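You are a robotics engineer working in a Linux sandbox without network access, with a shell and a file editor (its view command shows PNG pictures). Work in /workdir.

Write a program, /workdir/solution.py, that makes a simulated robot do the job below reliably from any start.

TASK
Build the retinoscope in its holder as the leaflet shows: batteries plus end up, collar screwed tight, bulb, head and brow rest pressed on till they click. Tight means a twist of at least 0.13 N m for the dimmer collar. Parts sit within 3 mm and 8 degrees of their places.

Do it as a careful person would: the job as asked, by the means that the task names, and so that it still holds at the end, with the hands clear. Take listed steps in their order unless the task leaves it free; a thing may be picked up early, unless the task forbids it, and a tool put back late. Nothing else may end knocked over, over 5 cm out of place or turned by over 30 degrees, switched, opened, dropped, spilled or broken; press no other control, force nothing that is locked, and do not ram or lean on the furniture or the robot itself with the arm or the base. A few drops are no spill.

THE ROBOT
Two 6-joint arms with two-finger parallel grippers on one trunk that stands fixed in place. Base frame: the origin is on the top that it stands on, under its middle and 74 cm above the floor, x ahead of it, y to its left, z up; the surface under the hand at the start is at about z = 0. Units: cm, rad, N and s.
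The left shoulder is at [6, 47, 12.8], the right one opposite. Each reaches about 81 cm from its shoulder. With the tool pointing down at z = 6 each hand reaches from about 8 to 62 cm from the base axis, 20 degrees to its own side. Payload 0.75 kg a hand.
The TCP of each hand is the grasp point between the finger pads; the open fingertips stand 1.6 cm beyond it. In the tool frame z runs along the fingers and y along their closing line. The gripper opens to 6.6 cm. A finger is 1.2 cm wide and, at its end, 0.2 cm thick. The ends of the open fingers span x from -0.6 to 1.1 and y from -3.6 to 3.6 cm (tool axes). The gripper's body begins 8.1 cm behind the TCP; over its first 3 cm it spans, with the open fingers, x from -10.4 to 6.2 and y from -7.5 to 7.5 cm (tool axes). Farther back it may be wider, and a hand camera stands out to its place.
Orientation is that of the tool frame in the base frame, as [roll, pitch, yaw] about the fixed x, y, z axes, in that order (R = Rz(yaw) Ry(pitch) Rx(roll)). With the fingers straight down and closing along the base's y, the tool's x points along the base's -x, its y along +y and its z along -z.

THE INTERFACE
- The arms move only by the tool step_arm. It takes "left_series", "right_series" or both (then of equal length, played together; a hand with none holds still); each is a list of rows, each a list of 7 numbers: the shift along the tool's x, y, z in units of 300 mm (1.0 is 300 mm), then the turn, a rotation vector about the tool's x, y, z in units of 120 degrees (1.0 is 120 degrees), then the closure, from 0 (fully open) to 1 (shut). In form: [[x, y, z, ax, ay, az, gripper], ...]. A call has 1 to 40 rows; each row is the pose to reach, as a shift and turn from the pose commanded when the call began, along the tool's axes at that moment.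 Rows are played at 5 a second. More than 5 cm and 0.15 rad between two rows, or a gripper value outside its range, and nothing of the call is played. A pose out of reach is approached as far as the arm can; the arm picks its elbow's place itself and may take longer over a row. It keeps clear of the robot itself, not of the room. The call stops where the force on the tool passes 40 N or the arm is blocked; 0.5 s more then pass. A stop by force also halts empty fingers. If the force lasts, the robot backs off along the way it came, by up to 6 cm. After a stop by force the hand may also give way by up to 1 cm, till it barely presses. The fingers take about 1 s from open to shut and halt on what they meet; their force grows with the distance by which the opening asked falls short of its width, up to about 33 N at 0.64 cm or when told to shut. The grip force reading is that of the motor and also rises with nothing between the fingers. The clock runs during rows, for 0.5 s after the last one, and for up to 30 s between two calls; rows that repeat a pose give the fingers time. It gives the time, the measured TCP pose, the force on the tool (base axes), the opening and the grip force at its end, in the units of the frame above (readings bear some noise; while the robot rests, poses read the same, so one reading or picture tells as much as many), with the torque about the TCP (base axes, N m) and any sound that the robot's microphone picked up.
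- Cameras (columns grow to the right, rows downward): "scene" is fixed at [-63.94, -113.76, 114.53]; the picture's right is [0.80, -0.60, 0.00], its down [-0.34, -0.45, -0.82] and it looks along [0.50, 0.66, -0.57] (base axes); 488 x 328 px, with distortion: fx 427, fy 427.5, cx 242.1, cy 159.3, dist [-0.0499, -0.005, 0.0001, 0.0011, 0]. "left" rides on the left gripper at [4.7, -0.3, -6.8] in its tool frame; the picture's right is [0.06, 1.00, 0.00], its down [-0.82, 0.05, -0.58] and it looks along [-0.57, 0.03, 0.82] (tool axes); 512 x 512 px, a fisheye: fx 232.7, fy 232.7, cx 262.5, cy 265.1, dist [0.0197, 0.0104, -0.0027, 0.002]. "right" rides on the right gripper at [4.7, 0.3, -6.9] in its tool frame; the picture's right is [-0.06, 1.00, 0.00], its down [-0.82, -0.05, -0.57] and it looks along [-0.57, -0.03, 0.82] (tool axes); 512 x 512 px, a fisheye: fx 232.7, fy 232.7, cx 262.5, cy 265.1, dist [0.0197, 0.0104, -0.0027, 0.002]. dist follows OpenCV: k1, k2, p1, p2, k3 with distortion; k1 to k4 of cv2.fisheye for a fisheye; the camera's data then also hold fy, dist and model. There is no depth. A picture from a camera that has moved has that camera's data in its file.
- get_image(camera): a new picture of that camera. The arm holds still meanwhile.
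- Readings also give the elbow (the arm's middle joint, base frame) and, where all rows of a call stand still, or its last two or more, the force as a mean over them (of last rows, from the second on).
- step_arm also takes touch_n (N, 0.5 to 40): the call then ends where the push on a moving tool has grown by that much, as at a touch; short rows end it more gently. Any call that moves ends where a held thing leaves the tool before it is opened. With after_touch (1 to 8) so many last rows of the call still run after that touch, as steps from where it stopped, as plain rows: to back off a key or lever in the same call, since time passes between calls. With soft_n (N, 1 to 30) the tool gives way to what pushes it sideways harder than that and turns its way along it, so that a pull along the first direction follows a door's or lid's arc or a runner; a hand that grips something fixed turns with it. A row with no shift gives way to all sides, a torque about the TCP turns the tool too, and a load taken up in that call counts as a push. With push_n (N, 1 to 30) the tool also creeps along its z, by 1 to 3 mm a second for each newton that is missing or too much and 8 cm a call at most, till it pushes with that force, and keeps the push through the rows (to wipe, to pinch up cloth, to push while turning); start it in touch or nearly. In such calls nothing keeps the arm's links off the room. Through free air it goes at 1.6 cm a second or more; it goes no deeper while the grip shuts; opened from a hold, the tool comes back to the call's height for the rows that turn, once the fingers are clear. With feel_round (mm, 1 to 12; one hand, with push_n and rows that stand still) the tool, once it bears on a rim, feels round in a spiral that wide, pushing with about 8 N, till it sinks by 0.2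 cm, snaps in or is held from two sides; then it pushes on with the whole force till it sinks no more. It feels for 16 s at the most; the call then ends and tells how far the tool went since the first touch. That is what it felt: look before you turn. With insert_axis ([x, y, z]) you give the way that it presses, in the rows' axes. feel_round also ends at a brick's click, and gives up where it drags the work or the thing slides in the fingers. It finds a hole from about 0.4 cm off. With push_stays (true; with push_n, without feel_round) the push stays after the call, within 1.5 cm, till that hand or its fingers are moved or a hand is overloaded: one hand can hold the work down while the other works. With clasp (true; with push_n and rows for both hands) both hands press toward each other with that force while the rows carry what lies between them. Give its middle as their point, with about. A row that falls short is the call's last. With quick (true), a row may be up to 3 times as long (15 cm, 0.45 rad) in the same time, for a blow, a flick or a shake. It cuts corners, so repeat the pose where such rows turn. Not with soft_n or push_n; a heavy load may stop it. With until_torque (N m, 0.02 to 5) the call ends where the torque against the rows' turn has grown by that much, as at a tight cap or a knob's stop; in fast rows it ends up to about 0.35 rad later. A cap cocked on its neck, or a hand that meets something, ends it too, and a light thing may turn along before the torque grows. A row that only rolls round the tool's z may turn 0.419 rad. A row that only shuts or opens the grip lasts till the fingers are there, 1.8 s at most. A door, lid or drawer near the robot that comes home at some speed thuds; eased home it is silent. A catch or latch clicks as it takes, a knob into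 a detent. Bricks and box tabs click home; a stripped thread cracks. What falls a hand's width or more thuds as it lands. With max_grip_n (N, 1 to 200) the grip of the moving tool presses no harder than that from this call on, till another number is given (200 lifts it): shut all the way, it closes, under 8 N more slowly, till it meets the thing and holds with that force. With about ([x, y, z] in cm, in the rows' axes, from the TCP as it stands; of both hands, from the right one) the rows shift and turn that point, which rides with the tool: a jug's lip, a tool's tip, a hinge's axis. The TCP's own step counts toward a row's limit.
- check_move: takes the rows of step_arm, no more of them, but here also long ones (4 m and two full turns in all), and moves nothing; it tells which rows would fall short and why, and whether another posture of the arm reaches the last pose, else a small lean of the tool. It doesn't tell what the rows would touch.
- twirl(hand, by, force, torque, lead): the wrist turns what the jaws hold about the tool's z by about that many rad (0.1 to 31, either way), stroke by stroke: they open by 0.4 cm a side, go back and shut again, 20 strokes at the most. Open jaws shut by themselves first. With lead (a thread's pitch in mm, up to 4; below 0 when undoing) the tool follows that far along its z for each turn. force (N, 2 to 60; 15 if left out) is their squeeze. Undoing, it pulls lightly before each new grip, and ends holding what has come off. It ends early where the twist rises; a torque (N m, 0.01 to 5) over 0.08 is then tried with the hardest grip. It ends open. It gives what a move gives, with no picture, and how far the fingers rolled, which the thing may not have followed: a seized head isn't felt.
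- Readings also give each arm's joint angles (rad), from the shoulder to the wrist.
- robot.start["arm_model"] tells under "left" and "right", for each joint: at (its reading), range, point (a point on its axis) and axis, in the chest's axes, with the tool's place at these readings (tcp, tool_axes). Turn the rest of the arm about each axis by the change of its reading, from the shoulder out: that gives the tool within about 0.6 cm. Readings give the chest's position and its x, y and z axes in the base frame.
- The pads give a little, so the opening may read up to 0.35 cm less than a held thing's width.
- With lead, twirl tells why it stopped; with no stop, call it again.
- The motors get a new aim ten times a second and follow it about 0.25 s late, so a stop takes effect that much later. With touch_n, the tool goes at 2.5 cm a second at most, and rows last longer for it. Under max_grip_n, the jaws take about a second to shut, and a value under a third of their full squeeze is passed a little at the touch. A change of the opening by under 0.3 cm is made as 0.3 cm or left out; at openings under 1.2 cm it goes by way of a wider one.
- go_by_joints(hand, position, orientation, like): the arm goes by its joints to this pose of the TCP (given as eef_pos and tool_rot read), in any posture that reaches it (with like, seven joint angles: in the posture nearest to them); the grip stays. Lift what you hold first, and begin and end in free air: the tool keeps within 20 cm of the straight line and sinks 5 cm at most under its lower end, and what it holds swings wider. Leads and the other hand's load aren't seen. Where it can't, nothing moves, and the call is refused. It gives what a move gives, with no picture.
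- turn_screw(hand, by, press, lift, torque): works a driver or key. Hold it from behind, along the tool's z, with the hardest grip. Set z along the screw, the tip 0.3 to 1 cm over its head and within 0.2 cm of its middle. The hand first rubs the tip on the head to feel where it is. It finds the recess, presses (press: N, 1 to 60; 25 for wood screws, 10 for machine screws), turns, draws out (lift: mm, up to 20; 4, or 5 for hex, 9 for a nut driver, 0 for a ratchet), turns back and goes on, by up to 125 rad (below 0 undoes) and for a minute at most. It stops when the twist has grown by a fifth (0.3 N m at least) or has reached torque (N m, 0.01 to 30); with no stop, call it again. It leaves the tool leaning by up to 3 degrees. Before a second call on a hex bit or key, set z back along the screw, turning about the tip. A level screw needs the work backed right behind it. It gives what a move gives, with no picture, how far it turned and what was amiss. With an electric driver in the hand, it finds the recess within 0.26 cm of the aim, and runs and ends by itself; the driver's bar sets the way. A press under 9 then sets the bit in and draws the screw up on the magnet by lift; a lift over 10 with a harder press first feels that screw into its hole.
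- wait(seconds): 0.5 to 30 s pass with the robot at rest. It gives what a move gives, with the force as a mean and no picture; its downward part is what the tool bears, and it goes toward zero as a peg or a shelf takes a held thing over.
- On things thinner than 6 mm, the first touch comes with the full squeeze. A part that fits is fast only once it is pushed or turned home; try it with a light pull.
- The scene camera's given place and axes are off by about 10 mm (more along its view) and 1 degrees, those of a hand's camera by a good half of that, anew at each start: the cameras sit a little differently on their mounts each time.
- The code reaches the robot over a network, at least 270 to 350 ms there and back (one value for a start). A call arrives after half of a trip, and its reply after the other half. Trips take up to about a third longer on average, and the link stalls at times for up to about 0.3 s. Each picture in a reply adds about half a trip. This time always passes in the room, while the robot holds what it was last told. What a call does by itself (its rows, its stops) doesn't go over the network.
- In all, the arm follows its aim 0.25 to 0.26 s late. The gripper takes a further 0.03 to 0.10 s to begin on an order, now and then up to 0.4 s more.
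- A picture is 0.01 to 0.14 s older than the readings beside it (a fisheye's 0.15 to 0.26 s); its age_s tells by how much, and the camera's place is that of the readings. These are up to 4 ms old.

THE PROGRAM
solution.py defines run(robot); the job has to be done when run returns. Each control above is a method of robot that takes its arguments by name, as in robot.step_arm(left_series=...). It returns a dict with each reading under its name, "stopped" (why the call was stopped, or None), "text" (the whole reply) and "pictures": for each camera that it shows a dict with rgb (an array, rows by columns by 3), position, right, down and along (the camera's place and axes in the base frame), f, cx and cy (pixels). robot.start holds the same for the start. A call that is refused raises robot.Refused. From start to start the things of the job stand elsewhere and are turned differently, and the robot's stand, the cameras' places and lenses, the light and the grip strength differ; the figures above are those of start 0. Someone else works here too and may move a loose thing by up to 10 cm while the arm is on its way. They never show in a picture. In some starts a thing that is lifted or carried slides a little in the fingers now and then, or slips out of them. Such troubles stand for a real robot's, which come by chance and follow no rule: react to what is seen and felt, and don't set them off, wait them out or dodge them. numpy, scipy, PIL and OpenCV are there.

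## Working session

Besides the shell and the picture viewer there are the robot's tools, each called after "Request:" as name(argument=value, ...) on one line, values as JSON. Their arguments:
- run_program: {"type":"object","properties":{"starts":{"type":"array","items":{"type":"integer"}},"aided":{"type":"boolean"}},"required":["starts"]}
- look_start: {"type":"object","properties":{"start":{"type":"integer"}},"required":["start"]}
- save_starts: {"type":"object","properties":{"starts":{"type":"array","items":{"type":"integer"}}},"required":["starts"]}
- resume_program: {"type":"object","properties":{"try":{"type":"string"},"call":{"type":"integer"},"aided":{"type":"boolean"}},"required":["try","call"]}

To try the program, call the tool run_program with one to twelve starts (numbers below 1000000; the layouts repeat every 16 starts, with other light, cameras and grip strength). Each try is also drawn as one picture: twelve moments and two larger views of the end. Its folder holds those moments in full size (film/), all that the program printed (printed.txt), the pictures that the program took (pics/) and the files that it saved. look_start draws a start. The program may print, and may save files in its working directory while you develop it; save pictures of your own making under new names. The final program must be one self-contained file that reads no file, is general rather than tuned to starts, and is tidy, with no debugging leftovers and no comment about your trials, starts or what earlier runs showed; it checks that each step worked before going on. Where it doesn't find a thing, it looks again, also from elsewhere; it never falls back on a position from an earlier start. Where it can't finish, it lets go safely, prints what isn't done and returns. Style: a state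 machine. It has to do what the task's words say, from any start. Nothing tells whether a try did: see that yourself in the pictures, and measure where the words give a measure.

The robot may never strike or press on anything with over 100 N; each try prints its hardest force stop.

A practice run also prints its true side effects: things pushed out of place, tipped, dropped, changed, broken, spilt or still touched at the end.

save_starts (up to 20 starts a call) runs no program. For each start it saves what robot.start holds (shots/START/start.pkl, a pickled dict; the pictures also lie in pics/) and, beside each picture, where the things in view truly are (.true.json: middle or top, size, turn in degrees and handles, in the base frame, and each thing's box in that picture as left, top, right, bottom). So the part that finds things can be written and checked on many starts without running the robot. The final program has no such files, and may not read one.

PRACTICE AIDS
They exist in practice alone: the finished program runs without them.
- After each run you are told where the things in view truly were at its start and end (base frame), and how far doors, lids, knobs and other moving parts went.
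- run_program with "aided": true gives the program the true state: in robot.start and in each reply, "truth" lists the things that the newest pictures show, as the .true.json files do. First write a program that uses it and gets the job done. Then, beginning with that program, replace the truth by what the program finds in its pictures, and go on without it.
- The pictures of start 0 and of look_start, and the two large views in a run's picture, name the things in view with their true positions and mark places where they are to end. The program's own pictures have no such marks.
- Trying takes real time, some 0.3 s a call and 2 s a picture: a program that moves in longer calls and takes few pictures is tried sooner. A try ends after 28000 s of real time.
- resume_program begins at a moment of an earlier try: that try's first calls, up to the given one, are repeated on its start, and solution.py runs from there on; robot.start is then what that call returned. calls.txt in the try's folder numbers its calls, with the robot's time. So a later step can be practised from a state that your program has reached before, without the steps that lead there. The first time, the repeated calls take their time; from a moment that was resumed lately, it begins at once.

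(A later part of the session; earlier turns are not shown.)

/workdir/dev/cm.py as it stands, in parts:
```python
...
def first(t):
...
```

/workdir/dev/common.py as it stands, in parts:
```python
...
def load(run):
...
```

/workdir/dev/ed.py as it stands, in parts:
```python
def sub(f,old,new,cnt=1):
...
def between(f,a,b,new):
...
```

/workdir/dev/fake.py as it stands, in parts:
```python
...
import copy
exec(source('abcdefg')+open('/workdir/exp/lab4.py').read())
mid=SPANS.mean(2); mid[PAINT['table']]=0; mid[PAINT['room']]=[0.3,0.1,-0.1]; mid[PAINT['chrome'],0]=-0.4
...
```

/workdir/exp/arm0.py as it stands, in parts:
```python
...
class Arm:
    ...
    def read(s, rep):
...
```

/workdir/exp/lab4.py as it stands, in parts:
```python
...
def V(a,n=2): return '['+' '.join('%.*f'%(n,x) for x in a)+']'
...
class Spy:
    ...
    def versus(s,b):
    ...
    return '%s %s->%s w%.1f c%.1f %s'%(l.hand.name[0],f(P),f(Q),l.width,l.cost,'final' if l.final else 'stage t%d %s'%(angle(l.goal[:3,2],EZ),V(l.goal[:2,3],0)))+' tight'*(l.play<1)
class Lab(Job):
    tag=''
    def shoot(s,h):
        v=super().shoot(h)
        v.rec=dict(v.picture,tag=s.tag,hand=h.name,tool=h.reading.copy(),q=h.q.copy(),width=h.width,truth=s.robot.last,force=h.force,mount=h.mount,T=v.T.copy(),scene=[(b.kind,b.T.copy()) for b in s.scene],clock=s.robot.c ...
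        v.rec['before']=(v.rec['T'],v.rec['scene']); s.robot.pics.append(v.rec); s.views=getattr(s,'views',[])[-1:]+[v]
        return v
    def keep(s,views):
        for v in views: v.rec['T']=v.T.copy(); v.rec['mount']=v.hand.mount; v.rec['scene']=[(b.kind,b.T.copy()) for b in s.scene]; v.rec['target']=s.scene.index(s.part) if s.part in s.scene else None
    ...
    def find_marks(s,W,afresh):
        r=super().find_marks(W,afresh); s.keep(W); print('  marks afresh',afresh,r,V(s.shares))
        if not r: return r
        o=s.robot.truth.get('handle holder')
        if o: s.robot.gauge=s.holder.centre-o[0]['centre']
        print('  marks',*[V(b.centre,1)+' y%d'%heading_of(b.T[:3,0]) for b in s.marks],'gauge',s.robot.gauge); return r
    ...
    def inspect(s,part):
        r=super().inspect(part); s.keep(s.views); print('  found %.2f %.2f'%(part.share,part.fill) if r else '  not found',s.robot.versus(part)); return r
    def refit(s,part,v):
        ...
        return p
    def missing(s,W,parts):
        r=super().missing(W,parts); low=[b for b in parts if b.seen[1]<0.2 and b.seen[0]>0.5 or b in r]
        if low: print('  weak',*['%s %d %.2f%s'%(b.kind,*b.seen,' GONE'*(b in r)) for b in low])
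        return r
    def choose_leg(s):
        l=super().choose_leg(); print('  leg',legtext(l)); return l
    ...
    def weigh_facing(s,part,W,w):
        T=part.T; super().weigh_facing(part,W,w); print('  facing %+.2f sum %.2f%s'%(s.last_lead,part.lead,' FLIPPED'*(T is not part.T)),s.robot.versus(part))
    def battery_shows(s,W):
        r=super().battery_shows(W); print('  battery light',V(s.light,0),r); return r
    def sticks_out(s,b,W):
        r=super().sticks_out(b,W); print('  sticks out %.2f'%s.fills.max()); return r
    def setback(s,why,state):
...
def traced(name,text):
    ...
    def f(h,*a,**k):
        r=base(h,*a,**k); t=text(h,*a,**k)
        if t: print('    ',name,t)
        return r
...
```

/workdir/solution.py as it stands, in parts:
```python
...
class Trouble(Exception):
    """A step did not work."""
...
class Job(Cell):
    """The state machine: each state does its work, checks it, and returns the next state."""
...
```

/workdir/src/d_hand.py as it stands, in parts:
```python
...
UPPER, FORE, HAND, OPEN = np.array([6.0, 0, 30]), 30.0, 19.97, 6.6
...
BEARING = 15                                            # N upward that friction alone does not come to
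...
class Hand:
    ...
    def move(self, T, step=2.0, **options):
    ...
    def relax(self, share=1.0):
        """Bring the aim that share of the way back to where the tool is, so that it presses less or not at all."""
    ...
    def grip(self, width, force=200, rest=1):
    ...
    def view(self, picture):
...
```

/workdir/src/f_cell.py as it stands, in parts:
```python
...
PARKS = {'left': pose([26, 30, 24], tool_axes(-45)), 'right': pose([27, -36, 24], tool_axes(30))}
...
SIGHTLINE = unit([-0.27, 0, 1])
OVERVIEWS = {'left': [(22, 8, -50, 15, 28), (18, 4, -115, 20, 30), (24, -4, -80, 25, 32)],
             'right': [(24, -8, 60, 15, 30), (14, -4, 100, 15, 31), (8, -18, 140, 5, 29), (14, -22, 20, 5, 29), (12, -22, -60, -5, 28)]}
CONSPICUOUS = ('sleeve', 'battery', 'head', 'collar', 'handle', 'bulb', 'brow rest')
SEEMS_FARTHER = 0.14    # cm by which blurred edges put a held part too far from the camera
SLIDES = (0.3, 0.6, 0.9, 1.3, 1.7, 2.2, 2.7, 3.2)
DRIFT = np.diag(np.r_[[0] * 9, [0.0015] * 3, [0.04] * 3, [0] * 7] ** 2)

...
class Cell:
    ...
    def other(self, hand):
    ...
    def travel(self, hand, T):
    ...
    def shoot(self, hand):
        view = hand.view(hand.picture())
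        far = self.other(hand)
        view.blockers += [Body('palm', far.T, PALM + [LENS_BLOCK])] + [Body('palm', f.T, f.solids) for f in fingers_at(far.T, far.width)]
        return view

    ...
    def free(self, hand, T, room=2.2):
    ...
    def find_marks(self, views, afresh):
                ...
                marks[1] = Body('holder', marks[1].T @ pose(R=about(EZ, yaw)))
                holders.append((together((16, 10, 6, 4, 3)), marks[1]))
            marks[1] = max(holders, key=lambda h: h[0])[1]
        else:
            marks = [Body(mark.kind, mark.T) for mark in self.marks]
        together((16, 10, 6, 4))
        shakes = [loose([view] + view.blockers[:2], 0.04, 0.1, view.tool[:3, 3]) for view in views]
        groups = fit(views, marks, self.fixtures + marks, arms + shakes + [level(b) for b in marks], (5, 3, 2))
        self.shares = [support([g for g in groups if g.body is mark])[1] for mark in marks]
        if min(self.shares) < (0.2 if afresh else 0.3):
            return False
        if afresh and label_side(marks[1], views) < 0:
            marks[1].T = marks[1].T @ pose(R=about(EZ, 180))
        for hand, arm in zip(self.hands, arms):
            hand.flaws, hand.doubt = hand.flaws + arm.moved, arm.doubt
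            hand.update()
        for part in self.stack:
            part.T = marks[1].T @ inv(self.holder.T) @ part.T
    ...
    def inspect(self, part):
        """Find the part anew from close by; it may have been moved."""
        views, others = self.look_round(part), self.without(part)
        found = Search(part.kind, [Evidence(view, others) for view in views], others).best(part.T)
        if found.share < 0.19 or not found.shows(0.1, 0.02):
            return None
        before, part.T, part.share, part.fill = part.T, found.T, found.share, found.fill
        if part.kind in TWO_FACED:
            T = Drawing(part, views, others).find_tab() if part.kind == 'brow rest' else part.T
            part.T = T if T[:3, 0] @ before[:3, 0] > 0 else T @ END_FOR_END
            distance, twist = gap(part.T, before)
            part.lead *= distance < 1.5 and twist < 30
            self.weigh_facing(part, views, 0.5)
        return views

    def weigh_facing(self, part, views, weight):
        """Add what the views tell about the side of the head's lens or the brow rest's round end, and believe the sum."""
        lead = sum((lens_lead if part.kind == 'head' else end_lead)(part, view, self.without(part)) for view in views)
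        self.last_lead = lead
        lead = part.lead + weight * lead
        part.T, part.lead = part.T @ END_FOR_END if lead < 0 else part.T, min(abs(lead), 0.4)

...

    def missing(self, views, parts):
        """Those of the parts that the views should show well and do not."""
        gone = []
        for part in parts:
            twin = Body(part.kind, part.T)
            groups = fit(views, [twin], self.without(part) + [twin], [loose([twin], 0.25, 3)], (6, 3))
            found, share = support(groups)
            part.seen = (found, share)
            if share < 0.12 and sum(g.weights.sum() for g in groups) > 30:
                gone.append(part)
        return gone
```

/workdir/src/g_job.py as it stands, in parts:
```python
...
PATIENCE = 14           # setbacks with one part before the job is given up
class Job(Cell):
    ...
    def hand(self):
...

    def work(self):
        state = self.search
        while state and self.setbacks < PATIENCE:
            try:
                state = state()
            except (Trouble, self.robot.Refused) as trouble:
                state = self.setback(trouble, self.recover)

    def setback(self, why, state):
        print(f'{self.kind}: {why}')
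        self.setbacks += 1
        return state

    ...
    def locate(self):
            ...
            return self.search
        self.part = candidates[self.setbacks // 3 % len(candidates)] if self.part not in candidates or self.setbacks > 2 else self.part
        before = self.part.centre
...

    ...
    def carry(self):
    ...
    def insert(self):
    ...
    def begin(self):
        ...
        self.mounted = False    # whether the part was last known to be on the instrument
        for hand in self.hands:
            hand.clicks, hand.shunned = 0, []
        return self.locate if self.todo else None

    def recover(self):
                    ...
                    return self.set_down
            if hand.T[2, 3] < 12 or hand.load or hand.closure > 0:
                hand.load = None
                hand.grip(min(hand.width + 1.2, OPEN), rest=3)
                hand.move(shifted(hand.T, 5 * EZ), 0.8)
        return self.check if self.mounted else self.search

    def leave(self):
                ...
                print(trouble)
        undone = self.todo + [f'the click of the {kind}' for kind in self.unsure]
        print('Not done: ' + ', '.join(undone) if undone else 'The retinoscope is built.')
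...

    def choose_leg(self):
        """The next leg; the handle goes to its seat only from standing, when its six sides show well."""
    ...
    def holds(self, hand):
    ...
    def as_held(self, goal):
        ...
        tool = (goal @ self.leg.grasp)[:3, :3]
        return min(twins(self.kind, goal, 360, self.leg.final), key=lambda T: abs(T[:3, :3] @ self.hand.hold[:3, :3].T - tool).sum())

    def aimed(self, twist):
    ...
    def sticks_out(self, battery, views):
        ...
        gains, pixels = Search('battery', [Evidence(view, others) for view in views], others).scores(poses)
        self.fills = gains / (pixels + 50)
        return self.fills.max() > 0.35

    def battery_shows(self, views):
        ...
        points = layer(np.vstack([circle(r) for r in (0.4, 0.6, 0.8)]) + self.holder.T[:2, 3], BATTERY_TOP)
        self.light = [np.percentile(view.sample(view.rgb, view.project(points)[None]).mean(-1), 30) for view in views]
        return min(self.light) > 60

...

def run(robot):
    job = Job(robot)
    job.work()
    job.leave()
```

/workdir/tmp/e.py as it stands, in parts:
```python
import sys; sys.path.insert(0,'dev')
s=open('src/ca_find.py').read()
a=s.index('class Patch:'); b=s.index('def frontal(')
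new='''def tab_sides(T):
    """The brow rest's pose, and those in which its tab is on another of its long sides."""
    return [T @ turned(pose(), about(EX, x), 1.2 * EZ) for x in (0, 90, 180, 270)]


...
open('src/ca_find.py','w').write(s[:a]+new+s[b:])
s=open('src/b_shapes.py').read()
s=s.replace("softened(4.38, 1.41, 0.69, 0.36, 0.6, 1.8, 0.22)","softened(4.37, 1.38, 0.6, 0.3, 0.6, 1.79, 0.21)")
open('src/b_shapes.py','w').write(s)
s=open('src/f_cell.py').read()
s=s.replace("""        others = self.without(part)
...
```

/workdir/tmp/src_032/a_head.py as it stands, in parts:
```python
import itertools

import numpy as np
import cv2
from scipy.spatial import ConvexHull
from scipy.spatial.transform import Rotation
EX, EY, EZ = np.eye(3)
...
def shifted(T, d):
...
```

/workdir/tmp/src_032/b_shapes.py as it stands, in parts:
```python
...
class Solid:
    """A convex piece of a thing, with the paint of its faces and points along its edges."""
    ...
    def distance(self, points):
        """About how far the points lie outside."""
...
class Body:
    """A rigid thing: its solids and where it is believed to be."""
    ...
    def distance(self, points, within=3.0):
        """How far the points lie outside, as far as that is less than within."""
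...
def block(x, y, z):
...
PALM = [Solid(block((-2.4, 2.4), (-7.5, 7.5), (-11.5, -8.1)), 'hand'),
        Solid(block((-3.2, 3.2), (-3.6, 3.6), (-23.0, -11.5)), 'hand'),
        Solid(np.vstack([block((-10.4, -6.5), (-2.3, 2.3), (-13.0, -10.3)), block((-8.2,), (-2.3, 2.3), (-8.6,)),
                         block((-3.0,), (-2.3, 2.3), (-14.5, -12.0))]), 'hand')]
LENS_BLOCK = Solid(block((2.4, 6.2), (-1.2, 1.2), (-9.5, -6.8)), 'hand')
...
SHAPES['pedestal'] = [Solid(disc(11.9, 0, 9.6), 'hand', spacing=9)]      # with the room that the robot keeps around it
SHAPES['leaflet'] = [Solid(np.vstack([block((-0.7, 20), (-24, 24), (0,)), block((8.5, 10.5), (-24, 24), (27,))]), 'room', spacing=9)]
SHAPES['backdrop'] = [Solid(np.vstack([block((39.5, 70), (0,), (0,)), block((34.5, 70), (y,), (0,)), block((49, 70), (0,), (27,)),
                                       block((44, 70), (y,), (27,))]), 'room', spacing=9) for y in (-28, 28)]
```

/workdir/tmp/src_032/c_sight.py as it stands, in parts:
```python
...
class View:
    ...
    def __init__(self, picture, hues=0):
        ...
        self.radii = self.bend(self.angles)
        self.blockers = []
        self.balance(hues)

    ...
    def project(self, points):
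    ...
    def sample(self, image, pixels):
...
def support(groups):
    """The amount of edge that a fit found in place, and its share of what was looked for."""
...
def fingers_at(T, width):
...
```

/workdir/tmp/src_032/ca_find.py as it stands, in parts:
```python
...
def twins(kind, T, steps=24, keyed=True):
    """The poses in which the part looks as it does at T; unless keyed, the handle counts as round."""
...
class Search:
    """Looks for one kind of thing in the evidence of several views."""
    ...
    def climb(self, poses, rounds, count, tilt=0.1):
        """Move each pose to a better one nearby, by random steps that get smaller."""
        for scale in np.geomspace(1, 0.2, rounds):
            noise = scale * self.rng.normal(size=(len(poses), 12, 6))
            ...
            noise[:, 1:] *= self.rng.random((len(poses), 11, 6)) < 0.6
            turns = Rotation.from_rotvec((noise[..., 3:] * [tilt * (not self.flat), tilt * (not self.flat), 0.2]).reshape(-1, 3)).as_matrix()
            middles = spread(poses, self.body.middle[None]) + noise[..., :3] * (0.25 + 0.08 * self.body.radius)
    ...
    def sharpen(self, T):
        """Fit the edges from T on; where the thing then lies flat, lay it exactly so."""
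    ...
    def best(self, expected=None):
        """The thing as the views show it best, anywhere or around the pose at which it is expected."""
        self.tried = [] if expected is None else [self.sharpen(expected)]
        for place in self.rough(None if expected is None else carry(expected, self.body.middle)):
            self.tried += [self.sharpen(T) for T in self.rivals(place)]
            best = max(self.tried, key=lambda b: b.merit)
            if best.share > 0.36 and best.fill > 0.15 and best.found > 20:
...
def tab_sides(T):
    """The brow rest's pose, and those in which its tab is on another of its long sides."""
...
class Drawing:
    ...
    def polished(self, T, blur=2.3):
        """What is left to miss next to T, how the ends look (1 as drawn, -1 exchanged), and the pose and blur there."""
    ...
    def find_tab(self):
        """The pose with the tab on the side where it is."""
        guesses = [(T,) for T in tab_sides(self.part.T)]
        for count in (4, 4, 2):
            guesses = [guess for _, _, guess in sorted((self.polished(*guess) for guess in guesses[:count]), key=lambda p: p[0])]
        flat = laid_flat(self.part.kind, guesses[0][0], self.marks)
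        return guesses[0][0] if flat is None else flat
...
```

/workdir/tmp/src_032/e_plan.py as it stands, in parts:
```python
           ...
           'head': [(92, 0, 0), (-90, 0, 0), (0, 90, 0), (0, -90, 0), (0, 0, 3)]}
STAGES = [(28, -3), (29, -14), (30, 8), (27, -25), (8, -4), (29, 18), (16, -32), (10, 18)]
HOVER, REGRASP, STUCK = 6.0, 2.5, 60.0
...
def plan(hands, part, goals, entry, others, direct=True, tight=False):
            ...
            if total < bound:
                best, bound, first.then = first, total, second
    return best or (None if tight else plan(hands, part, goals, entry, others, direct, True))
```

```bash
cd /workdir; python - <<'E'
import sys; sys.path.insert(0,'dev')
from ed import *
sub('src/a_head.py','''import itertools

import numpy as np
import cv2
''','''"""Builds a retinoscope in its holder.

The parts are found by fitting models of them to the pictures of the hands' cameras. The board and the holder serve as
landmarks by which each picture also corrects the errors of the arm's readings. Job, at the end, is the state machine:
search, locate, pick, carry, insert, check, and then screw or press, for one part after the other.
Lengths are in cm; poses are 4 x 4 matrices in the base frame unless told otherwise.
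"""
import itertools

import cv2
import numpy as np
''')
sub('src/c_sight.py',"        self.blockers = []\n        self.balance","""        self.blockers, self.edges = [], []      # the robot's parts in the picture, and what a fit has found in it
        self.hand = self.tool = self.width = self.basis = None      # the hand that took it, as it then stood
        self.balance""")
sub('src/ca_find.py',"""        self.tried = [] if expected is None else [self.sharpen(expected)]""","""        tried = [] if expected is None else [self.sharpen(expected)]""")
sub('src/ca_find.py',"self.tried += ","tried += "); sub('src/ca_find.py',"max(self.tried,","max(tried,")
sub('src/e_plan.py',"best, bound, first.then = first, total, second","best, bound = first, total")
sub('src/f_cell.py',"""        self.shares = [support([g for g in groups if g.body is mark])[1] for mark in marks]
        if min(self.shares) < (0.2 if afresh else 0.3):""","""        if min(support([g for g in groups if g.body is mark])[1] for mark in marks) < (0.2 if afresh else 0.3):""")
sub('src/f_cell.py',"before, part.T, part.share, part.fill = part.T, found.T, found.share, found.fill","before, part.T = part.T, found.T")
sub('src/f_cell.py',"        self.last_lead = lead\n","")
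sub('src/f_cell.py',"""            found, share = support(groups)
            part.seen = (found, share)
            if share < 0.12 and""","""            if support(groups)[1] < 0.12 and""")
sub('src/g_job.py',"""        self.fills = gains / (pixels + 50)
        return self.fills.max() > 0.35""","""        return (gains / (pixels + 50)).max() > 0.35""")
sub('src/g_job.py',"""        self.light = [np.percentile(view.sample(view.rgb, view.project(points)[None]).mean(-1), 30) for view in views]
        return min(self.light) > 60""","""        return min(np.percentile(view.sample(view.rgb, view.project(points)[None]).mean(-1), 30) for view in views) > 60""")
between('src/g_job.py',"    def work(self):","    def setback(",'''    def work(self):
        """Run the states till the job is done or has met too many setbacks; a held part gets some more tries."""
        state = self.search
        while state and self.setbacks < PATIENCE + 3 * self.carrying:
            try:
                state = state()
            except (Trouble, ValueError, self.robot.Refused) as trouble:
                state = self.setback(trouble, self.recover)

''')
sub('src/g_job.py',"""            if hand.T[2, 3] < 12 or hand.load or hand.closure > 0:
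                hand.load = None
                hand.grip(min(hand.width + 1.2, OPEN), rest=3)
                hand.move(shifted(hand.T, 5 * EZ), 0.8)
        return self.check""","""            self.let_go(hand)
        return self.check""")
between('src/g_job.py',"""        for hand in self.hands:
            try:
                if hand.load:""","        undone = ","""        for hand in sorted(self.hands, key=lambda hand: not hand.load):
            try:
                self.let_go(hand)
                self.travel(hand, PARKS[hand.name])
                hand.grip(OPEN)
            except (Trouble, self.robot.Refused) as trouble:
                print(trouble)
""")
sub('src/g_job.py',"""

def run(robot):""",'''
    def let_go(self, hand):
        """Open the fingers and rise, if they may be around something; what they hold is first lowered till it touches."""
        if hand.load and self.holds(hand):
            hand.move(shifted(hand.T, -carry(hand.load.T, hand.load.corners)[:, 2].min() * EZ), 0.4, touch_n=BEARING)
            hand.relax()
        if hand.T[2, 3] < 12 or hand.load or hand.closure > 0:
            hand.load = None
            hand.grip(min(hand.width + 1.2, OPEN), rest=3)
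            hand.move(shifted(hand.T, 5 * EZ), 0.8)


def run(robot):''')
# harness, without the logging-only attributes
sub('exp/lab4.py',"print('  marks afresh',afresh,r,V(s.shares))","print('  marks afresh',afresh,r)")
sub('exp/lab4.py',"print('  found %.2f %.2f'%(part.share,part.fill) if r else '  not found',s.robot.versus(part)); return r","print('  found %.2f %.2f'%LAST['best'] if r else '  not found %.2f %.2f'%LAST['best'],s.robot.versus(part)); return r")
between('exp/lab4.py',"    def missing(","    def choose_leg","""    def missing(s,W,parts):
        r=super().missing(W,parts)
        if r: print('  GONE',*[b.kind for b in r])
        return r
""")
sub('exp/lab4.py',"T=part.T; super().weigh_facing(part,W,w); print('  facing %+.2f sum %.2f%s'%(s.last_lead,","T=part.T; LAST['lead']=0; super().weigh_facing(part,W,w); print('  facing %+.2f sum %.2f%s'%(LAST['lead'],")
sub('exp/lab4.py',"print('  battery light',V(s.light,0),r)","print('  battery shows',r)")
sub('exp/lab4.py',"print('  sticks out %.2f'%s.fills.max())","print('  sticks out',r)")
sub('exp/lab4.py',"class Lab(Job):","""LAST={}
def summed(f):
    def g(*a): r=f(*a); LAST['lead']+=r; return r
    return g
lens_lead,end_lead=summed(lens_lead),summed(end_lead)
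base_best=Search.best
def best(s,*a): r=base_best(s,*a); LAST['best']=(r.share,r.fill); return r
Search.best=best
class Lab(Job):""")
sub('exp/lab4.py',"        if t: print('    ',name,t)","        if t: print('    ',name,t+' BLOCKED'*(r is False))")
E
cat src/*.py > tmp/tidy.py; python -m pyflakes tmp/tidy.py 2>&1 | head; python - <<'E'
import ast,re,collections
s=open('/workdir/tmp/tidy.py').read(); t=ast.parse(s)
names=[n.name for n in ast.walk(t) if isinstance(n,(ast.FunctionDef,ast.ClassDef))]+[x.id for n in t.body if isinstance(n,ast.Assign) for tg in n.targets for x in ast.walk(tg) if isinstance(x,ast.Name)]
print('unused',[n for n in names if len(re.findall(r'\b'+n+r'\b',s))<2 and n!='run'])
st=collections.Counter(); ld=collections.Counter()
for n in ast.walk(t):
    if isinstance(n,ast.Attribute): (st if isinstance(n.ctx,ast.Store) else ld)[n.attr]+=1
print('stored only',[a for a in st if not ld[a]])
for f in ast.walk(t):
    if isinstance(f,ast.FunctionDef):
        S={x.id for x in ast.walk(f) if isinstance(x,ast.Name) and isinstance(x.ctx,ast.Store)}|{a.arg for a in f.args.args}; L={x.id for x in ast.walk(f) if isinstance(x,ast.Name) and isinstance(x.ctx,ast.Load)}
        u=S-L-{'_','self'}
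        if u: print('unused local',f.name,u)
print('lines',s.count('\n'),'long',[(i+1,len(l)) for i,l in enumerate(s.split('\n')) if len(l)>130])
E
cat dev/ff.sh; sed -n 1,200p dev/fake.py | grep -n "carry:\|drop\|slide\|skew" | cut -c1-200
```

```text
python3.13: No module named pyflakes
unused []
stored only []
lines 2315 long [(314, 133), (770, 141), (927, 131), (1477, 136), (1582, 137), (1875, 135), (2166, 133)]
#!/bin/bash
export OMP_NUM_THREADS=1 OPENBLAS_NUM_THREADS=1
(timeout 570 python3 -u dev/fake.py $1 > tmp/f1.txt 2>&1 & timeout 570 python3 -u dev/fake.py $2 > tmp/f2.txt 2>&1; wait)
for f in tmp/f1.txt tmp/f2.txt; do grep -E "^==|SETBACK|FAULT|END|done|built" $f | sed -E 's/^== ([a-z_]*) ([a-z]{2}).*/\1.\2/; s/ *FAULT/F/; s/!! SETBACK [a-z ]*:/!!/' | tr '\n' ' ' | cut -c1-2000; echo; grep -A30 Traceback $f | tail -7 | cut -c1-200; done
26:            b.T=pose([*s.holder.T[:2,3],z],about(EZ,7*bool(s.fault('skew',b)))@swing(b.axis,EZ)@b.T[:3,:3]); return
60:                if s.fault('drop',load): h.load=None; h.width=0; s.fall(load,1)
61:                elif s.fault('slide',load): h.hold=shifted(turned(h.hold,about(EY,14),[0.33,0,0.8]),0.3*EZ); load.T=T@h.hold
```

```bash
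cd /workdir; for n in 314 770 927 1477 1582 1875 2166; do sed -n ${n}p tmp/tidy.py; done; python - <<'E'
import sys; sys.path.insert(0,'dev')
from ed import *
sub('src/b_shapes.py',"""SHAPES['leaflet'] = [Solid(np.vstack([block((-0.7, 20), (-24, 24), (0,)), block((8.5, 10.5), (-24, 24), (27,))]), 'room', spacing=9)]""","""SHAPES['leaflet'] = [Solid(np.vstack([block((-0.7, 20), (-24, 24), (0,)), block((8.5, 10.5), (-24, 24), (27,))]),
                           'room', spacing=9)]
# Kept clear of till the leaflet has been seen.""")
sub('src/ca_find.py',"""            turns = Rotation.from_rotvec((noise[..., 3:] * [tilt * (not self.flat), tilt * (not self.flat), 0.2]).reshape(-1, 3)).as_matrix()""","""            turns = Rotation.from_rotvec((noise[..., 3:] * [tilt, tilt, 0.2]).reshape(-1, 3)).as_matrix()""")
sub('src/ca_find.py',"""        for scale in np.geomspace(1, 0.2, rounds):""","""        tilt *= not self.flat
        for scale in np.geomspace(1, 0.2, rounds):""")
sub('src/ca_find.py',"""        guesses = [(T,) for T in tab_sides(self.part.T)]
        for count in (4, 4, 2):
            guesses = [guess for _, _, guess in sorted((self.polished(*guess) for guess in guesses[:count]), key=lambda p: p[0])]""","""        guesses = [(T,) for T in tab_sides(self.part.T)]
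        for count in (4, 4, 2):
            results = sorted((self.polished(*guess) for guess in guesses[:count]), key=lambda result: result[0])
            guesses = [guess for _, _, guess in results]""")
sub('src/f_cell.py',"""OVERVIEWS = {'left': [(22, 8, -50, 15, 28), (18, 4, -115, 20, 30), (24, -4, -80, 25, 32)],
             'right': [(24, -8, 60, 15, 30), (14, -4, 100, 15, 31), (8, -18, 140, 5, 29), (14, -22, 20, 5, 29), (12, -22, -60, -5, 28)]}""","""# Views that together cover the table between the arms: the point looked at, the heading, the lean and the distance.
OVERVIEWS = {'left': [(22, 8, -50, 15, 28), (18, 4, -115, 20, 30), (24, -4, -80, 25, 32)],
             'right': [(24, -8, 60, 15, 30), (14, -4, 100, 15, 31), (8, -18, 140, 5, 29), (14, -22, 20, 5, 29),
                       (12, -22, -60, -5, 28)]}""")
sub('src/f_cell.py',"""        view.blockers += [Body('palm', far.T, PALM + [LENS_BLOCK])] + [Body('palm', f.T, f.solids) for f in fingers_at(far.T, far.width)]""","""        view.blockers += [Body('palm', far.T, PALM + [LENS_BLOCK])]
        view.blockers += [Body('palm', finger.T, finger.solids) for finger in fingers_at(far.T, far.width)]""")
sub('src/g_job.py',"""        self.part = candidates[self.setbacks // 3 % len(candidates)] if self.part not in candidates or self.setbacks > 2 else self.part""","""        if self.part not in candidates or self.setbacks > 2:
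            self.part = candidates[self.setbacks // 3 % len(candidates)]""")
sub('src/g_job.py',"""        return min(twins(self.kind, goal, 360, self.leg.final), key=lambda T: abs(T[:3, :3] @ self.hand.hold[:3, :3].T - tool).sum())""","""        return min(twins(self.kind, goal, 360, self.leg.final),
                   key=lambda T: abs(T[:3, :3] @ self.hand.hold[:3, :3].T - tool).sum())""")
sub('src/e_plan.py',"STAGES = [","# Spots of the table that both hands reach; a part is put down on one only if it is seen to be free.\nSTAGES = [")
sub('src/f_cell.py',"SLIDES = (0.3, 0.6, 0.9, 1.3, 1.7, 2.2, 2.7, 3.2)\n","SLIDES = (0.3, 0.6, 0.9, 1.3, 1.7, 2.2, 2.7, 3.2)       # cm by which a held part is looked for lower in the fingers\n")
E
sed -n 1,100p dev/fake.py | cut -c1-190 | head -110
```

```text
SHAPES['leaflet'] = [Solid(np.vstack([block((-0.7, 20), (-24, 24), (0,)), block((8.5, 10.5), (-24, 24), (27,))]), 'room', spacing=9)]
            turns = Rotation.from_rotvec((noise[..., 3:] * [tilt * (not self.flat), tilt * (not self.flat), 0.2]).reshape(-1, 3)).as_matrix()
            return shifted(turned(T, turn(0.035 * d[3:6]), carry(T, 1.2 * EZ)), 0.05 * d[:3]), np.clip(blur + 0.3 * d[6], 1.3, 3.5)
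             'right': [(24, -8, 60, 15, 30), (14, -4, 100, 15, 31), (8, -18, 140, 5, 29), (14, -22, 20, 5, 29), (12, -22, -60, -5, 28)]}
        view.blockers += [Body('palm', far.T, PALM + [LENS_BLOCK])] + [Body('palm', f.T, f.solids) for f in fingers_at(far.T, far.width)]
        self.part = candidates[self.setbacks // 3 % len(candidates)] if self.part not in candidates or self.setbacks > 2 else self.part
        return min(twins(self.kind, goal, 360, self.leg.final), key=lambda T: abs(T[:3, :3] @ self.hand.hold[:3, :3].T - tool).sum())
"""fake.py N [fault=kind@state..]: crude offline stand-in robot, to catch crashes in the state machine"""
from common import *
import copy
exec(source('abcdefg')+open('/workdir/exp/lab4.py').read())
mid=SPANS.mean(2); mid[PAINT['table']]=0; mid[PAINT['room']]=[0.3,0.1,-0.1]; mid[PAINT['chrome'],0]=-0.4
RGB=np.exp(np.c_[mid[:,1],0*mid[:,0],mid[:,2]]); RGB=np.clip(RGB/RGB.mean(1,keepdims=True)*162*np.exp(mid[:,:1])-12,0,255)
class Fake:
    class Refused(Exception): pass
    def __init__(s,n,faults):
        s.start=pickle.load(open('/workdir/shots/%d/start.pkl'%n,'rb')); s.state={k:v for k,v in s.start.items() if k.startswith(('left','right'))}
        s.B=[Body(k,T) for k,T in pickle.load(open('/workdir/tmp/lay%d.pkl'%n,'rb'))]; s.holder=s.B[1]; s.faults=faults; s.clock=0; s.inside=[]; s.strokes=0; s.rng=np.random.default_rng(n)
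        s.H={h:Hand(s,h) for h in('left','right')}
        for h in s.H.values(): h.T=h.reading; h.push=0
    def fault(s,name,b):
        k=name+':'+b.kind.split()[0]
        if k in s.faults: s.faults.remove(k); print('      FAULT',k); return True
    def truth(s):
        N=dict(NAMES,holder='handle holder',board='board'); return [dict(name=N[b.kind],centre=b.centre.round(2).tolist(),yaw=heading_of(b.T[:3,0]),tilt=angle(b.axis,EZ)) for b in s.B]
    def fall(s,b,away=0):
        if b.kind=='sleeve' and b.axis[2]<-0.9: b.T=b.T@UPENDED
        if not away and np.linalg.norm(b.T[:2,3]-s.holder.T[:2,3])<0.5 and b.axis[2]>0.9:
            z=SEATS[b.kind][0]
            if b.kind=='battery': z=6.7 if any(x.kind=='battery' for x in s.inside) else 1.7; s.inside.append(b)
            if b.kind in CLICKS and not getattr(b,'snapped',0): z+=0.15
            if s.fault('jam',b): z=SEATS[b.kind][1]-0.1; b in s.inside and s.inside.remove(b)
            b.T=pose([*s.holder.T[:2,3],z],about(EZ,7*bool(s.fault('skew',b)))@swing(b.axis,EZ)@b.T[:3,:3]); return
        if away:
            R=about(EZ,s.rng.uniform(0,360))@attitudes(b.kind)[1]; b.T=resting(b.kind,R,28+s.rng.uniform(-2,2),s.rng.uniform(-14,-4)); return
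        b.T=shifted(b.T,-clearance(b.kind,b.T,s.B[:2])*EZ)
    def step_arm(s,**k):
        name='left' if 'left_series' in k else 'right'; h=s.H[name]; rows=np.array(k[name+'_series']); assert 1<=len(rows)<=40 and np.isfinite(rows).all()
        P=[pose()]+[pose(r[:3]*30,turn(r[3:6]*np.radians(120))) for r in rows]; stopped=heard=None; mz=0
        for A,B in zip(P,P[1:]):
            d,a=gap(A,B); roll=abs(rows[:,:5]).max()<1e-9
            if d>5 or np.radians(a)>(0.419 if roll else 0.15): raise s.Refused('row too long %.1f %.1f'%(d,a))
        T=h.T@P[-1]; s.clock+=0.8+len(rows)/5; load=h.load; top=s.job.part if s.job.tag.startswith('press') else load
        if 'until_torque' in k:
            s.strokes+=1
            if s.strokes>2: stopped='torque'; T=h.T
        elif roll and s.strokes>2 and h.load: mz=0.3
        stack=top and np.linalg.norm(T[:2,3]-s.holder.T[:2,3])<4 and 'push_home' in [f.name for f in traceback.extract_stack()]
        if stack:
            h.push+=1; T=h.T; b=[b for b in s.B if b.kind==top.kind][0]
            if h.push*4>(20 if top.kind=='bulb' else 28) and not getattr(b,'snapped',0) and 'bear' in [f.name for f in traceback.extract_stack()]:
                heard='snap'; b.snapped=1; b.T=pose([*s.holder.T[:2,3],SEATS[b.kind][0]],b.T[:3,:3])
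                if load: h.hold=inv(T)@b.T
        else: h.push=0
        if load and s.job.tag.startswith('insert') and not stack:
            z=(T@h.hold)[2,3]-0.8*('push_n' in k); home,rim,_=SEATS[load.kind]
            if load.kind=='sleeve' and load.axis[2]<-0.9: h.hold=h.hold@UPENDED; z=(T@h.hold)[2,3]-0.8*('push_n' in k)
            if not hasattr(load,'block'): load.block=32 if s.fault('block',load) else 2
            load.block-='push_n' in k
            T=shifted(T,(max(z,rim if load.block>0 else home+0.15*(load.kind in CLICKS))-(T@h.hold)[2,3])*EZ)
        h.T=T; want=(1-rows[-1,6])*OPEN
        if load and np.linalg.norm(s.holder.centre-T[:3,3])<19 and s.fault('carry',s.holder): s.holder.T=shifted(s.holder.T,[3,5,0])
        if load:
            load.T=T@h.hold
            if want>h.width+0.2: h.load=None; h.width=want; s.job.tag.startswith(('screw','press','straighten')) or s.fall(load)
            elif s.job.tag.startswith('carry') and len(rows)>4:
                if s.fault('drop',load): h.load=None; h.width=0; s.fall(load,1)
                elif s.fault('slide',load): h.hold=shifted(turned(h.hold,about(EY,14),[0.33,0,0.8]),0.3*EZ); load.T=T@h.hold
        else:
            h.width=want
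            for b in s.B[2:]:
                X=carry(inv(T)@b.T,np.vstack([so.skin(0.2) for so in b.solids])) if want<0.1 and np.linalg.norm(b.centre-T[:3,3])<7 and b not in s.inside else np.zeros((0,3))
                X=X[(abs(X[:,0]-0.33)<0.55+0.25*(1.6-X[:,2]))&(X[:,2]<1.55)&(X[:,2]>-1)&(abs(X[:,1])<3.2)]
                if len(X) and np.ptp(X[:,1])-0.12>h.width:
                    h.width=np.ptp(X[:,1])-0.12; h.load=b; h.hold=inv(T)@b.T
            if h.load and s.job.tag.startswith('straighten'): h.load.T=pose(h.load.T[:3,3],s.holder.T[:3,:3])
            if h.load and s.job.tag.startswith(('screw','press','straighten')): h.load=Body(h.load.kind,h.load.T)
            if np.linalg.norm(s.holder.centre-T[:3,3])<17 and s.fault('move',s.holder): s.holder.T=shifted(s.holder.T,[3,5,0])
            for b in s.B[2:]:
                if b.T[2,3]<6 and np.linalg.norm(b.centre-T[:3,3])<16 and b is not h.load and s.fault('move',b):
                    c=b.centre; b.T=shifted(turned(b.T,about(EZ,70),c),[28-c[0],-18-c[1],0]); s.fall(b)
        q=np.zeros(7); q[[0,1,3,4,5,6]]=h.solve(T)*h.signs
        s.state.update({name+'_'+a:b for a,b in dict(eef_pos=T[:3,3],tool_rot=Rotation.from_matrix(T[:3,:3]).as_euler('xyz'),gripper_width=h.width,ft_torque=[0,0,mz],contact_force=[0,0,min(4
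        return dict(s.state,stopped=stopped,heard=heard,text=str(stopped or heard or ''),clock=s.clock)
    def get_image(s,camera):
        h=s.H[camera]; C=h.T@h.nominal; p=dict(s.start['pictures'][camera],position=C[:3,3],right=C[:3,0],down=C[:3,1],along=C[:3,2]); v=View(p)
        B=[b for b in s.B if b not in s.inside]+[f for g in s.H.values() for f in fingers_at(g.T,g.width)]
        if len(s.inside)==2: B.append(Body('top',pose(s.holder.T[:3,3]*[1,1,0]),[Solid(disc(1.25,12.006,12.02),'white')]))
        _,paint,_=v.cast(v.rays(np.mgrid[:512,:512].T*1.).reshape(-1,3),B)
        p['rgb']=np.clip(cv2.GaussianBlur(RGB[paint].reshape(512,512,3)**2.2,(0,0),0.8)**(1/2.2)+s.rng.normal(0,1.5,(512,512,3)),0,255).astype(np.uint8)
        return dict(pictures={camera:p},truth=s.truth(),text='')
r=Fake(int(sys.argv[1])%16,sys.argv[2:]); r.job=job=Lab(Spy(r)); job.robot.pics=type('L',(list,),{'append':lambda s,x:list.append(s,0)})()
job.work(); job.leave(); print('END',r.faults)
```

```bash
cd /workdir; time bash dev/ff.sh "3 carry:holder skew:head" "9 drop:collar slide:sleeve"
```

```text
search.ha locate.ha pick.ha F carry:holder carry.ha !! the holder has been moved search.ha carry.ha insert.ha check.ha locate.ba pick.ba carry.ba insert.ba check.ba locate.ba pick.ba carry.ba insert.ba check.ba locate.co pick.co carry.co insert.co check.co screw.co locate.bu pick.bu carry.bu set_down.bu locate.bu pick.bu carry.bu insert.bu check.bu locate.sl pick.sl carry.sl insert.sl check.sl locate.he pick.he carry.he insert.he F skew:head check.he straighten.he check.he !! it faces the wrong way pick.he carry.he insert.he check.he press.he check.he locate.br pick.br carry.br insert.br check.br press.br check.br The retinoscope is built. END [] 

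search.ha locate.ha pick.ha carry.ha insert.ha check.ha locate.ba pick.ba carry.ba insert.ba check.ba locate.ba pick.ba carry.ba insert.ba check.ba locate.co pick.co carry.co F drop:collar !! not held as it should be recover.co search.co locate.co pick.co carry.co set_down.co locate.co pick.co carry.co insert.co check.co screw.co locate.bu pick.bu carry.bu insert.bu check.bu locate.sl pick.sl carry.sl F slide:sleeve insert.sl check.sl locate.he pick.he carry.he insert.he check.he press.he check.he locate.br pick.br carry.br set_down.br locate.br pick.br carry.br insert.br check.br press.br check.br The retinoscope is built. END [] 

real	1m46.527s
user	2m51.826s
sys	0m1.932s
```

```bash
cd /workdir; cat > exp/sab2.py <<'E'
PATIENCE=2
def bad_insert(s):
    print('== insert (sabotaged)'); raise Trouble('sabotage')
base_leg=Lab.find_leg
def leg(s,direct):
    if not direct and s.carrying and s.setbacks>=2: return None
    return base_leg(s,direct)
def carry_state(s):
    if s.setbacks>=1: print('== carry (sabotaged)'); raise Trouble('sabotage')
    return Job.carry(s)
Lab.insert=bad_insert; Lab.find_leg=leg; Lab.carry=carry_state
E
cat src/*.py exp/lab4.py exp/sab2.py > solution.py; python -m py_compile solution.py && echo ok
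```

```text
ok
```

Request:
run_program(starts=[67,77], aided=true)

```text
start 67: the program ran to its end; ended at 218 s after 88 calls; force stops 0; side effects: none; picture: runs/033_start67/film.png
truly, at the start (base frame, cm): handle holder middle [15.2, 1.3, 1.7], turned -160.0 degrees; retinoscope handle middle [18.5, -13.0, 6.2], turned -90.0 degrees; battery middle [5.6, -19.3, 3.3], turned 145.0 degrees; battery middle [12.6, -25.1, 3.3], turned -50.0 degrees; focusing sleeve middle [12.5, -19.1, 2.3], turned 90.0 degrees; dimmer collar middle [18.5, -19.0, 2.3], turned -90.0 degrees; retinoscope head middle [18.6, -25.0, 4.2], turned -90.0 degrees; brow rest middle [6.6, -24.6, 1.8], turned -90.0 degrees; orange t-shirt middle [30.2, 43.7, 2.8], its own corners (two of the hem, then the upper outer ends) [[23.9, 45.5, 0.2], [26.8, 36.8, 0.2], [29.8, 34.1, 0.1], [25.8, 51.9, 0.1]], the middle of its top edge [40.2, 41.6, 0.2], 20% lying open; retinoscope board middle [12.5, -19.1, 1.4], turned -90.0 degrees
truly, at the end (base frame, cm): handle holder middle [19.7, 5.4, 1.7], turned -162.0 degrees; retinoscope handle middle [29.0, 5.0, 1.6], turned -7.0 degrees; battery middle [5.6, -19.3, 3.3], turned 145.0 degrees; battery middle [12.6, -25.1, 3.3], turned -50.0 degrees; focusing sleeve middle [12.5, -19.1, 2.3], turned 90.0 degrees; dimmer collar middle [18.5, -19.0, 2.3], turned -90.0 degrees; retinoscope bulb middle [10.6, -15.7, 1.4], turned -134.0 degrees; retinoscope head middle [18.6, -25.0, 4.2], turned -90.0 degrees; brow rest middle [6.6, -24.6, 1.8], turned -90.0 degrees; orange t-shirt middle [30.2, 43.7, 2.8], its own corners (two of the hem, then the upper outer ends) [[23.9, 45.5, 0.2], [26.8, 36.8, 0.2], [29.8, 34.1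, 0.1], [25.8, 51.9, 0.1]], the middle of its top edge [40.2, 41.6, 0.2], 20% lying open; retinoscope board middle [12.5, -19.1, 1.4], turned -90.0 degrees; retinoscope leaflet middle [54.1, -5.3, 13.3], turned -86.0 degrees

start 77: the program ran to its end; ended at 223 s after 93 calls; force stops 0; side effects: none; picture: runs/033_start77/film.png
truly, at the start (base frame, cm): handle holder middle [19.2, 5.6, 1.7], turned 48.0 degrees; retinoscope handle middle [20.2, -8.7, 6.2], turned -90.0 degrees; battery middle [14.2, -14.7, 3.3], turned -90.0 degrees; battery middle [9.3, -11.3, 3.3], turned 27.0 degrees; focusing sleeve middle [14.2, -8.7, 2.3], turned -90.0 degrees; dimmer collar middle [20.2, -14.7, 2.3], turned -90.0 degrees; retinoscope bulb middle [10.5, -24.0, 1.4], turned 82.0 degrees; retinoscope head middle [3.1, -23.3, 1.2], turned 13.0 degrees; brow rest middle [8.2, -16.9, 1.5], turned 176.0 degrees; orange t-shirt middle [30.2, 48.7, 2.8], its own corners (two of the hem, then the upper outer ends) [[23.9, 50.5, 0.2], [26.7, 41.8, 0.2], [29.8, 39.1, 0.1], [25.8, 56.9, 0.1]], the middle of its top edge [40.1, 46.6, 0.2], 20% lying open
truly, at the end (base frame, cm): handle holder middle [19.2, 5.6, 1.7], turned 48.0 degrees; retinoscope handle middle [27.8, -3.6, 5.4], turned 160.0 degrees; battery middle [14.2, -14.7, 3.3], turned -90.0 degrees; battery middle [9.3, -11.3, 3.3], turned 27.0 degrees; focusing sleeve middle [14.2, -8.7, 2.3], turned -90.0 degrees; dimmer collar middle [20.2, -14.7, 2.3], turned -90.0 degrees; retinoscope bulb middle [10.5, -24.0, 1.4], turned 82.0 degrees; retinoscope head middle [3.1, -23.3, 1.2], turned 13.0 degrees; brow rest middle [8.2, -16.9, 1.5], turned 176.0 degrees; orange t-shirt middle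 [30.2, 48.7, 2.8], its own corners (two of the hem, then the upper outer ends) [[23.9, 50.5, 0.2], [26.7, 41.8, 0.2], [29.8, 39.1, 0.1], [25.8, 56.9, 0.1]], the middle of its top edge [40.1, 46.6, 0.2], 20% lying open; retinoscope board middle [14.2, -14.7, 1.4], turned -90.0 degrees; retinoscope leaflet middle [48.3, 0.4, 13.3], turned -76.0 degrees
```

```bash
cd /workdir; for d in runs/033_*; do echo "=== $d"; sed -n '/== carry/,$p' $d/printed.txt | cut -c1-170 | grep -v '^ *$' | head -60; done
```

```text
=== runs/033_start67
== carry (sabotaged)
!! SETBACK handle: sabotage
== recover handle t190 call 76
      ~196 {'touch_n': 15} stop 2 (left hand): the force on the tool changed by as much as was asked; the commanded pose now lies on the row's line, as far along as the t
Not done: handle, battery, battery, collar, bulb, sleeve, head, brow rest
END t218
=== runs/033_start77
== carry (sabotaged)
!! SETBACK handle: sabotage
== recover handle t194 call 81
      ~202 {'touch_n': 15} stop 12 (left hand): the force on the tool changed by as much as was asked; the commanded pose now lies on the row's line, as far along as the 
Not done: handle, battery, battery, collar, bulb, sleeve, head, brow rest
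END t223
```

```bash
cd /workdir; cat runs/033_start67/printed.txt | cut -c1-190 | grep -v '^ *$'; cat runs/033_start67/calls.txt | tail -18 | cut -c1-250
```

```text
== search handle t0 call 0
  marks afresh True True
  marks [12.5 -19.4 1.4] y-90 [15.4 1.0 1.7] y-160 gauge [ 0.16 -0.3  -0.02]
  parts sleeve [12.5 -19.4 2.3] t0 0.54 | battery [5.6 -19.6 3.3] t0 0.49 | battery [12.5 -25.4 3.3] t0 0.41 | head [18.6 -25.4 4.3] t2 0.52 | collar [18.6 -19.4 2.4] t4 0.53 | handle [18.6 
== locate handle t49 call 24
  #10 r arm 0.17/0.3 marks [0.58 0.49] w6.60
  #11 r arm 0.05/0.4 marks [0.57 0.59] w6.60
  found 0.58 0.20 handle [18.6 -13.4 6.2] y29 t0 /y-90 t0 err [-0.11 -0.07 0.02]
== pick handle t76 call 28
  leg r 44/0->-145/0 w3.2 c0.1 final
  #12 r arm 0.04/0.1 marks [0.59 0.52] w4.50
     refit 0.03/0.8 0.51 handle [18.6 -13.4 6.2] y30 t0 /y-90 t0 err [-0.09 -0.10 0.02]
     approach [-0.03 0.03 -0.04] 0.2
     glide [0.09 -0.08 0.06] 0.5 F[1 1 5]
  #13 r arm 0.03/0.1 marks [0.61 0.54] w3.09
     mv 0.10/0.6 sup 49 0.38 handle [18.7 -13.4 10.6] y29 t1 /y-90 t1 err [-0.11 -0.01 0.14]
  #14 r arm 0.07/0.1 marks [0.67 0.60] w3.09
     mv 0.17/1.5 sup 28 0.22 handle [15.4 1.1 10.9] y-160 t2 /y80 t1 err [-0.00 -0.01 0.12]
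     height 5.49 rise 0.00
== insert (sabotaged)
!! SETBACK handle: sabotage
== recover handle t108 call 43
== set_down handle t124 call 47
     approach [0.13 0.12 0.38] 0.8
     glide [0.02 -0.05 0.29] 0.2 F[-5 -10 3]
== locate handle t142 call 57
  #15 r arm 0.04/0.1 marks [0.64 0.59] w6.59
  #16 r arm 0.04/0.2 marks [0.67 0.57] w6.59
  found 0.55 0.14 handle [27.9 -3.0 5.4] y17 t0 /y-105 t0 err [0.01 -0.15 0.02]
== pick handle t156 call 62
  leg l 77/0->139/0 w3.2 c0.1 final
  #17 l arm 0.25/0.5 marks [0.48 0.51] w4.50
     refit 0.05/0.5 0.43 handle [27.9 -3.0 5.4] y17 t0 /y-105 t0 err [0.00 -0.19 0.03]
     approach [0.07 -0.04 0.51] 0.4
     glide [0.11 0.03 0.66] 0.7 F[3 -5 4]
     glide [0.10 0.03 0.11] 0.4 F[-1 3 3]
== carry (sabotaged)
!! SETBACK handle: sabotage
== recover handle t190 call 76
      ~196 {'touch_n': 15} stop 2 (left hand): the force on the tool changed by as much as was asked; the commanded pose now lies on the row's line, as far along as the tool got
Not done: handle, battery, battery, collar, bulb, sleeve, head, brow rest
END t218
71 180.5 s step_arm
72 183.0 s step_arm
73 184.8 s step_arm
74 187.1 s step_arm
75 188.7 s step_arm
76 190.3 s step_arm
77 192.3 s step_arm
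78 194.4 s step_arm
79 195.8 s step_arm
80 197.8 s step_arm
81 199.6 s step_arm
82 202.3 s step_arm
83 204.3 s step_arm
84 206.1 s step_arm
85 208.7 s step_arm
86 214.2 s step_arm
87 216.0 s step_arm
88 217.6 s step_arm
```

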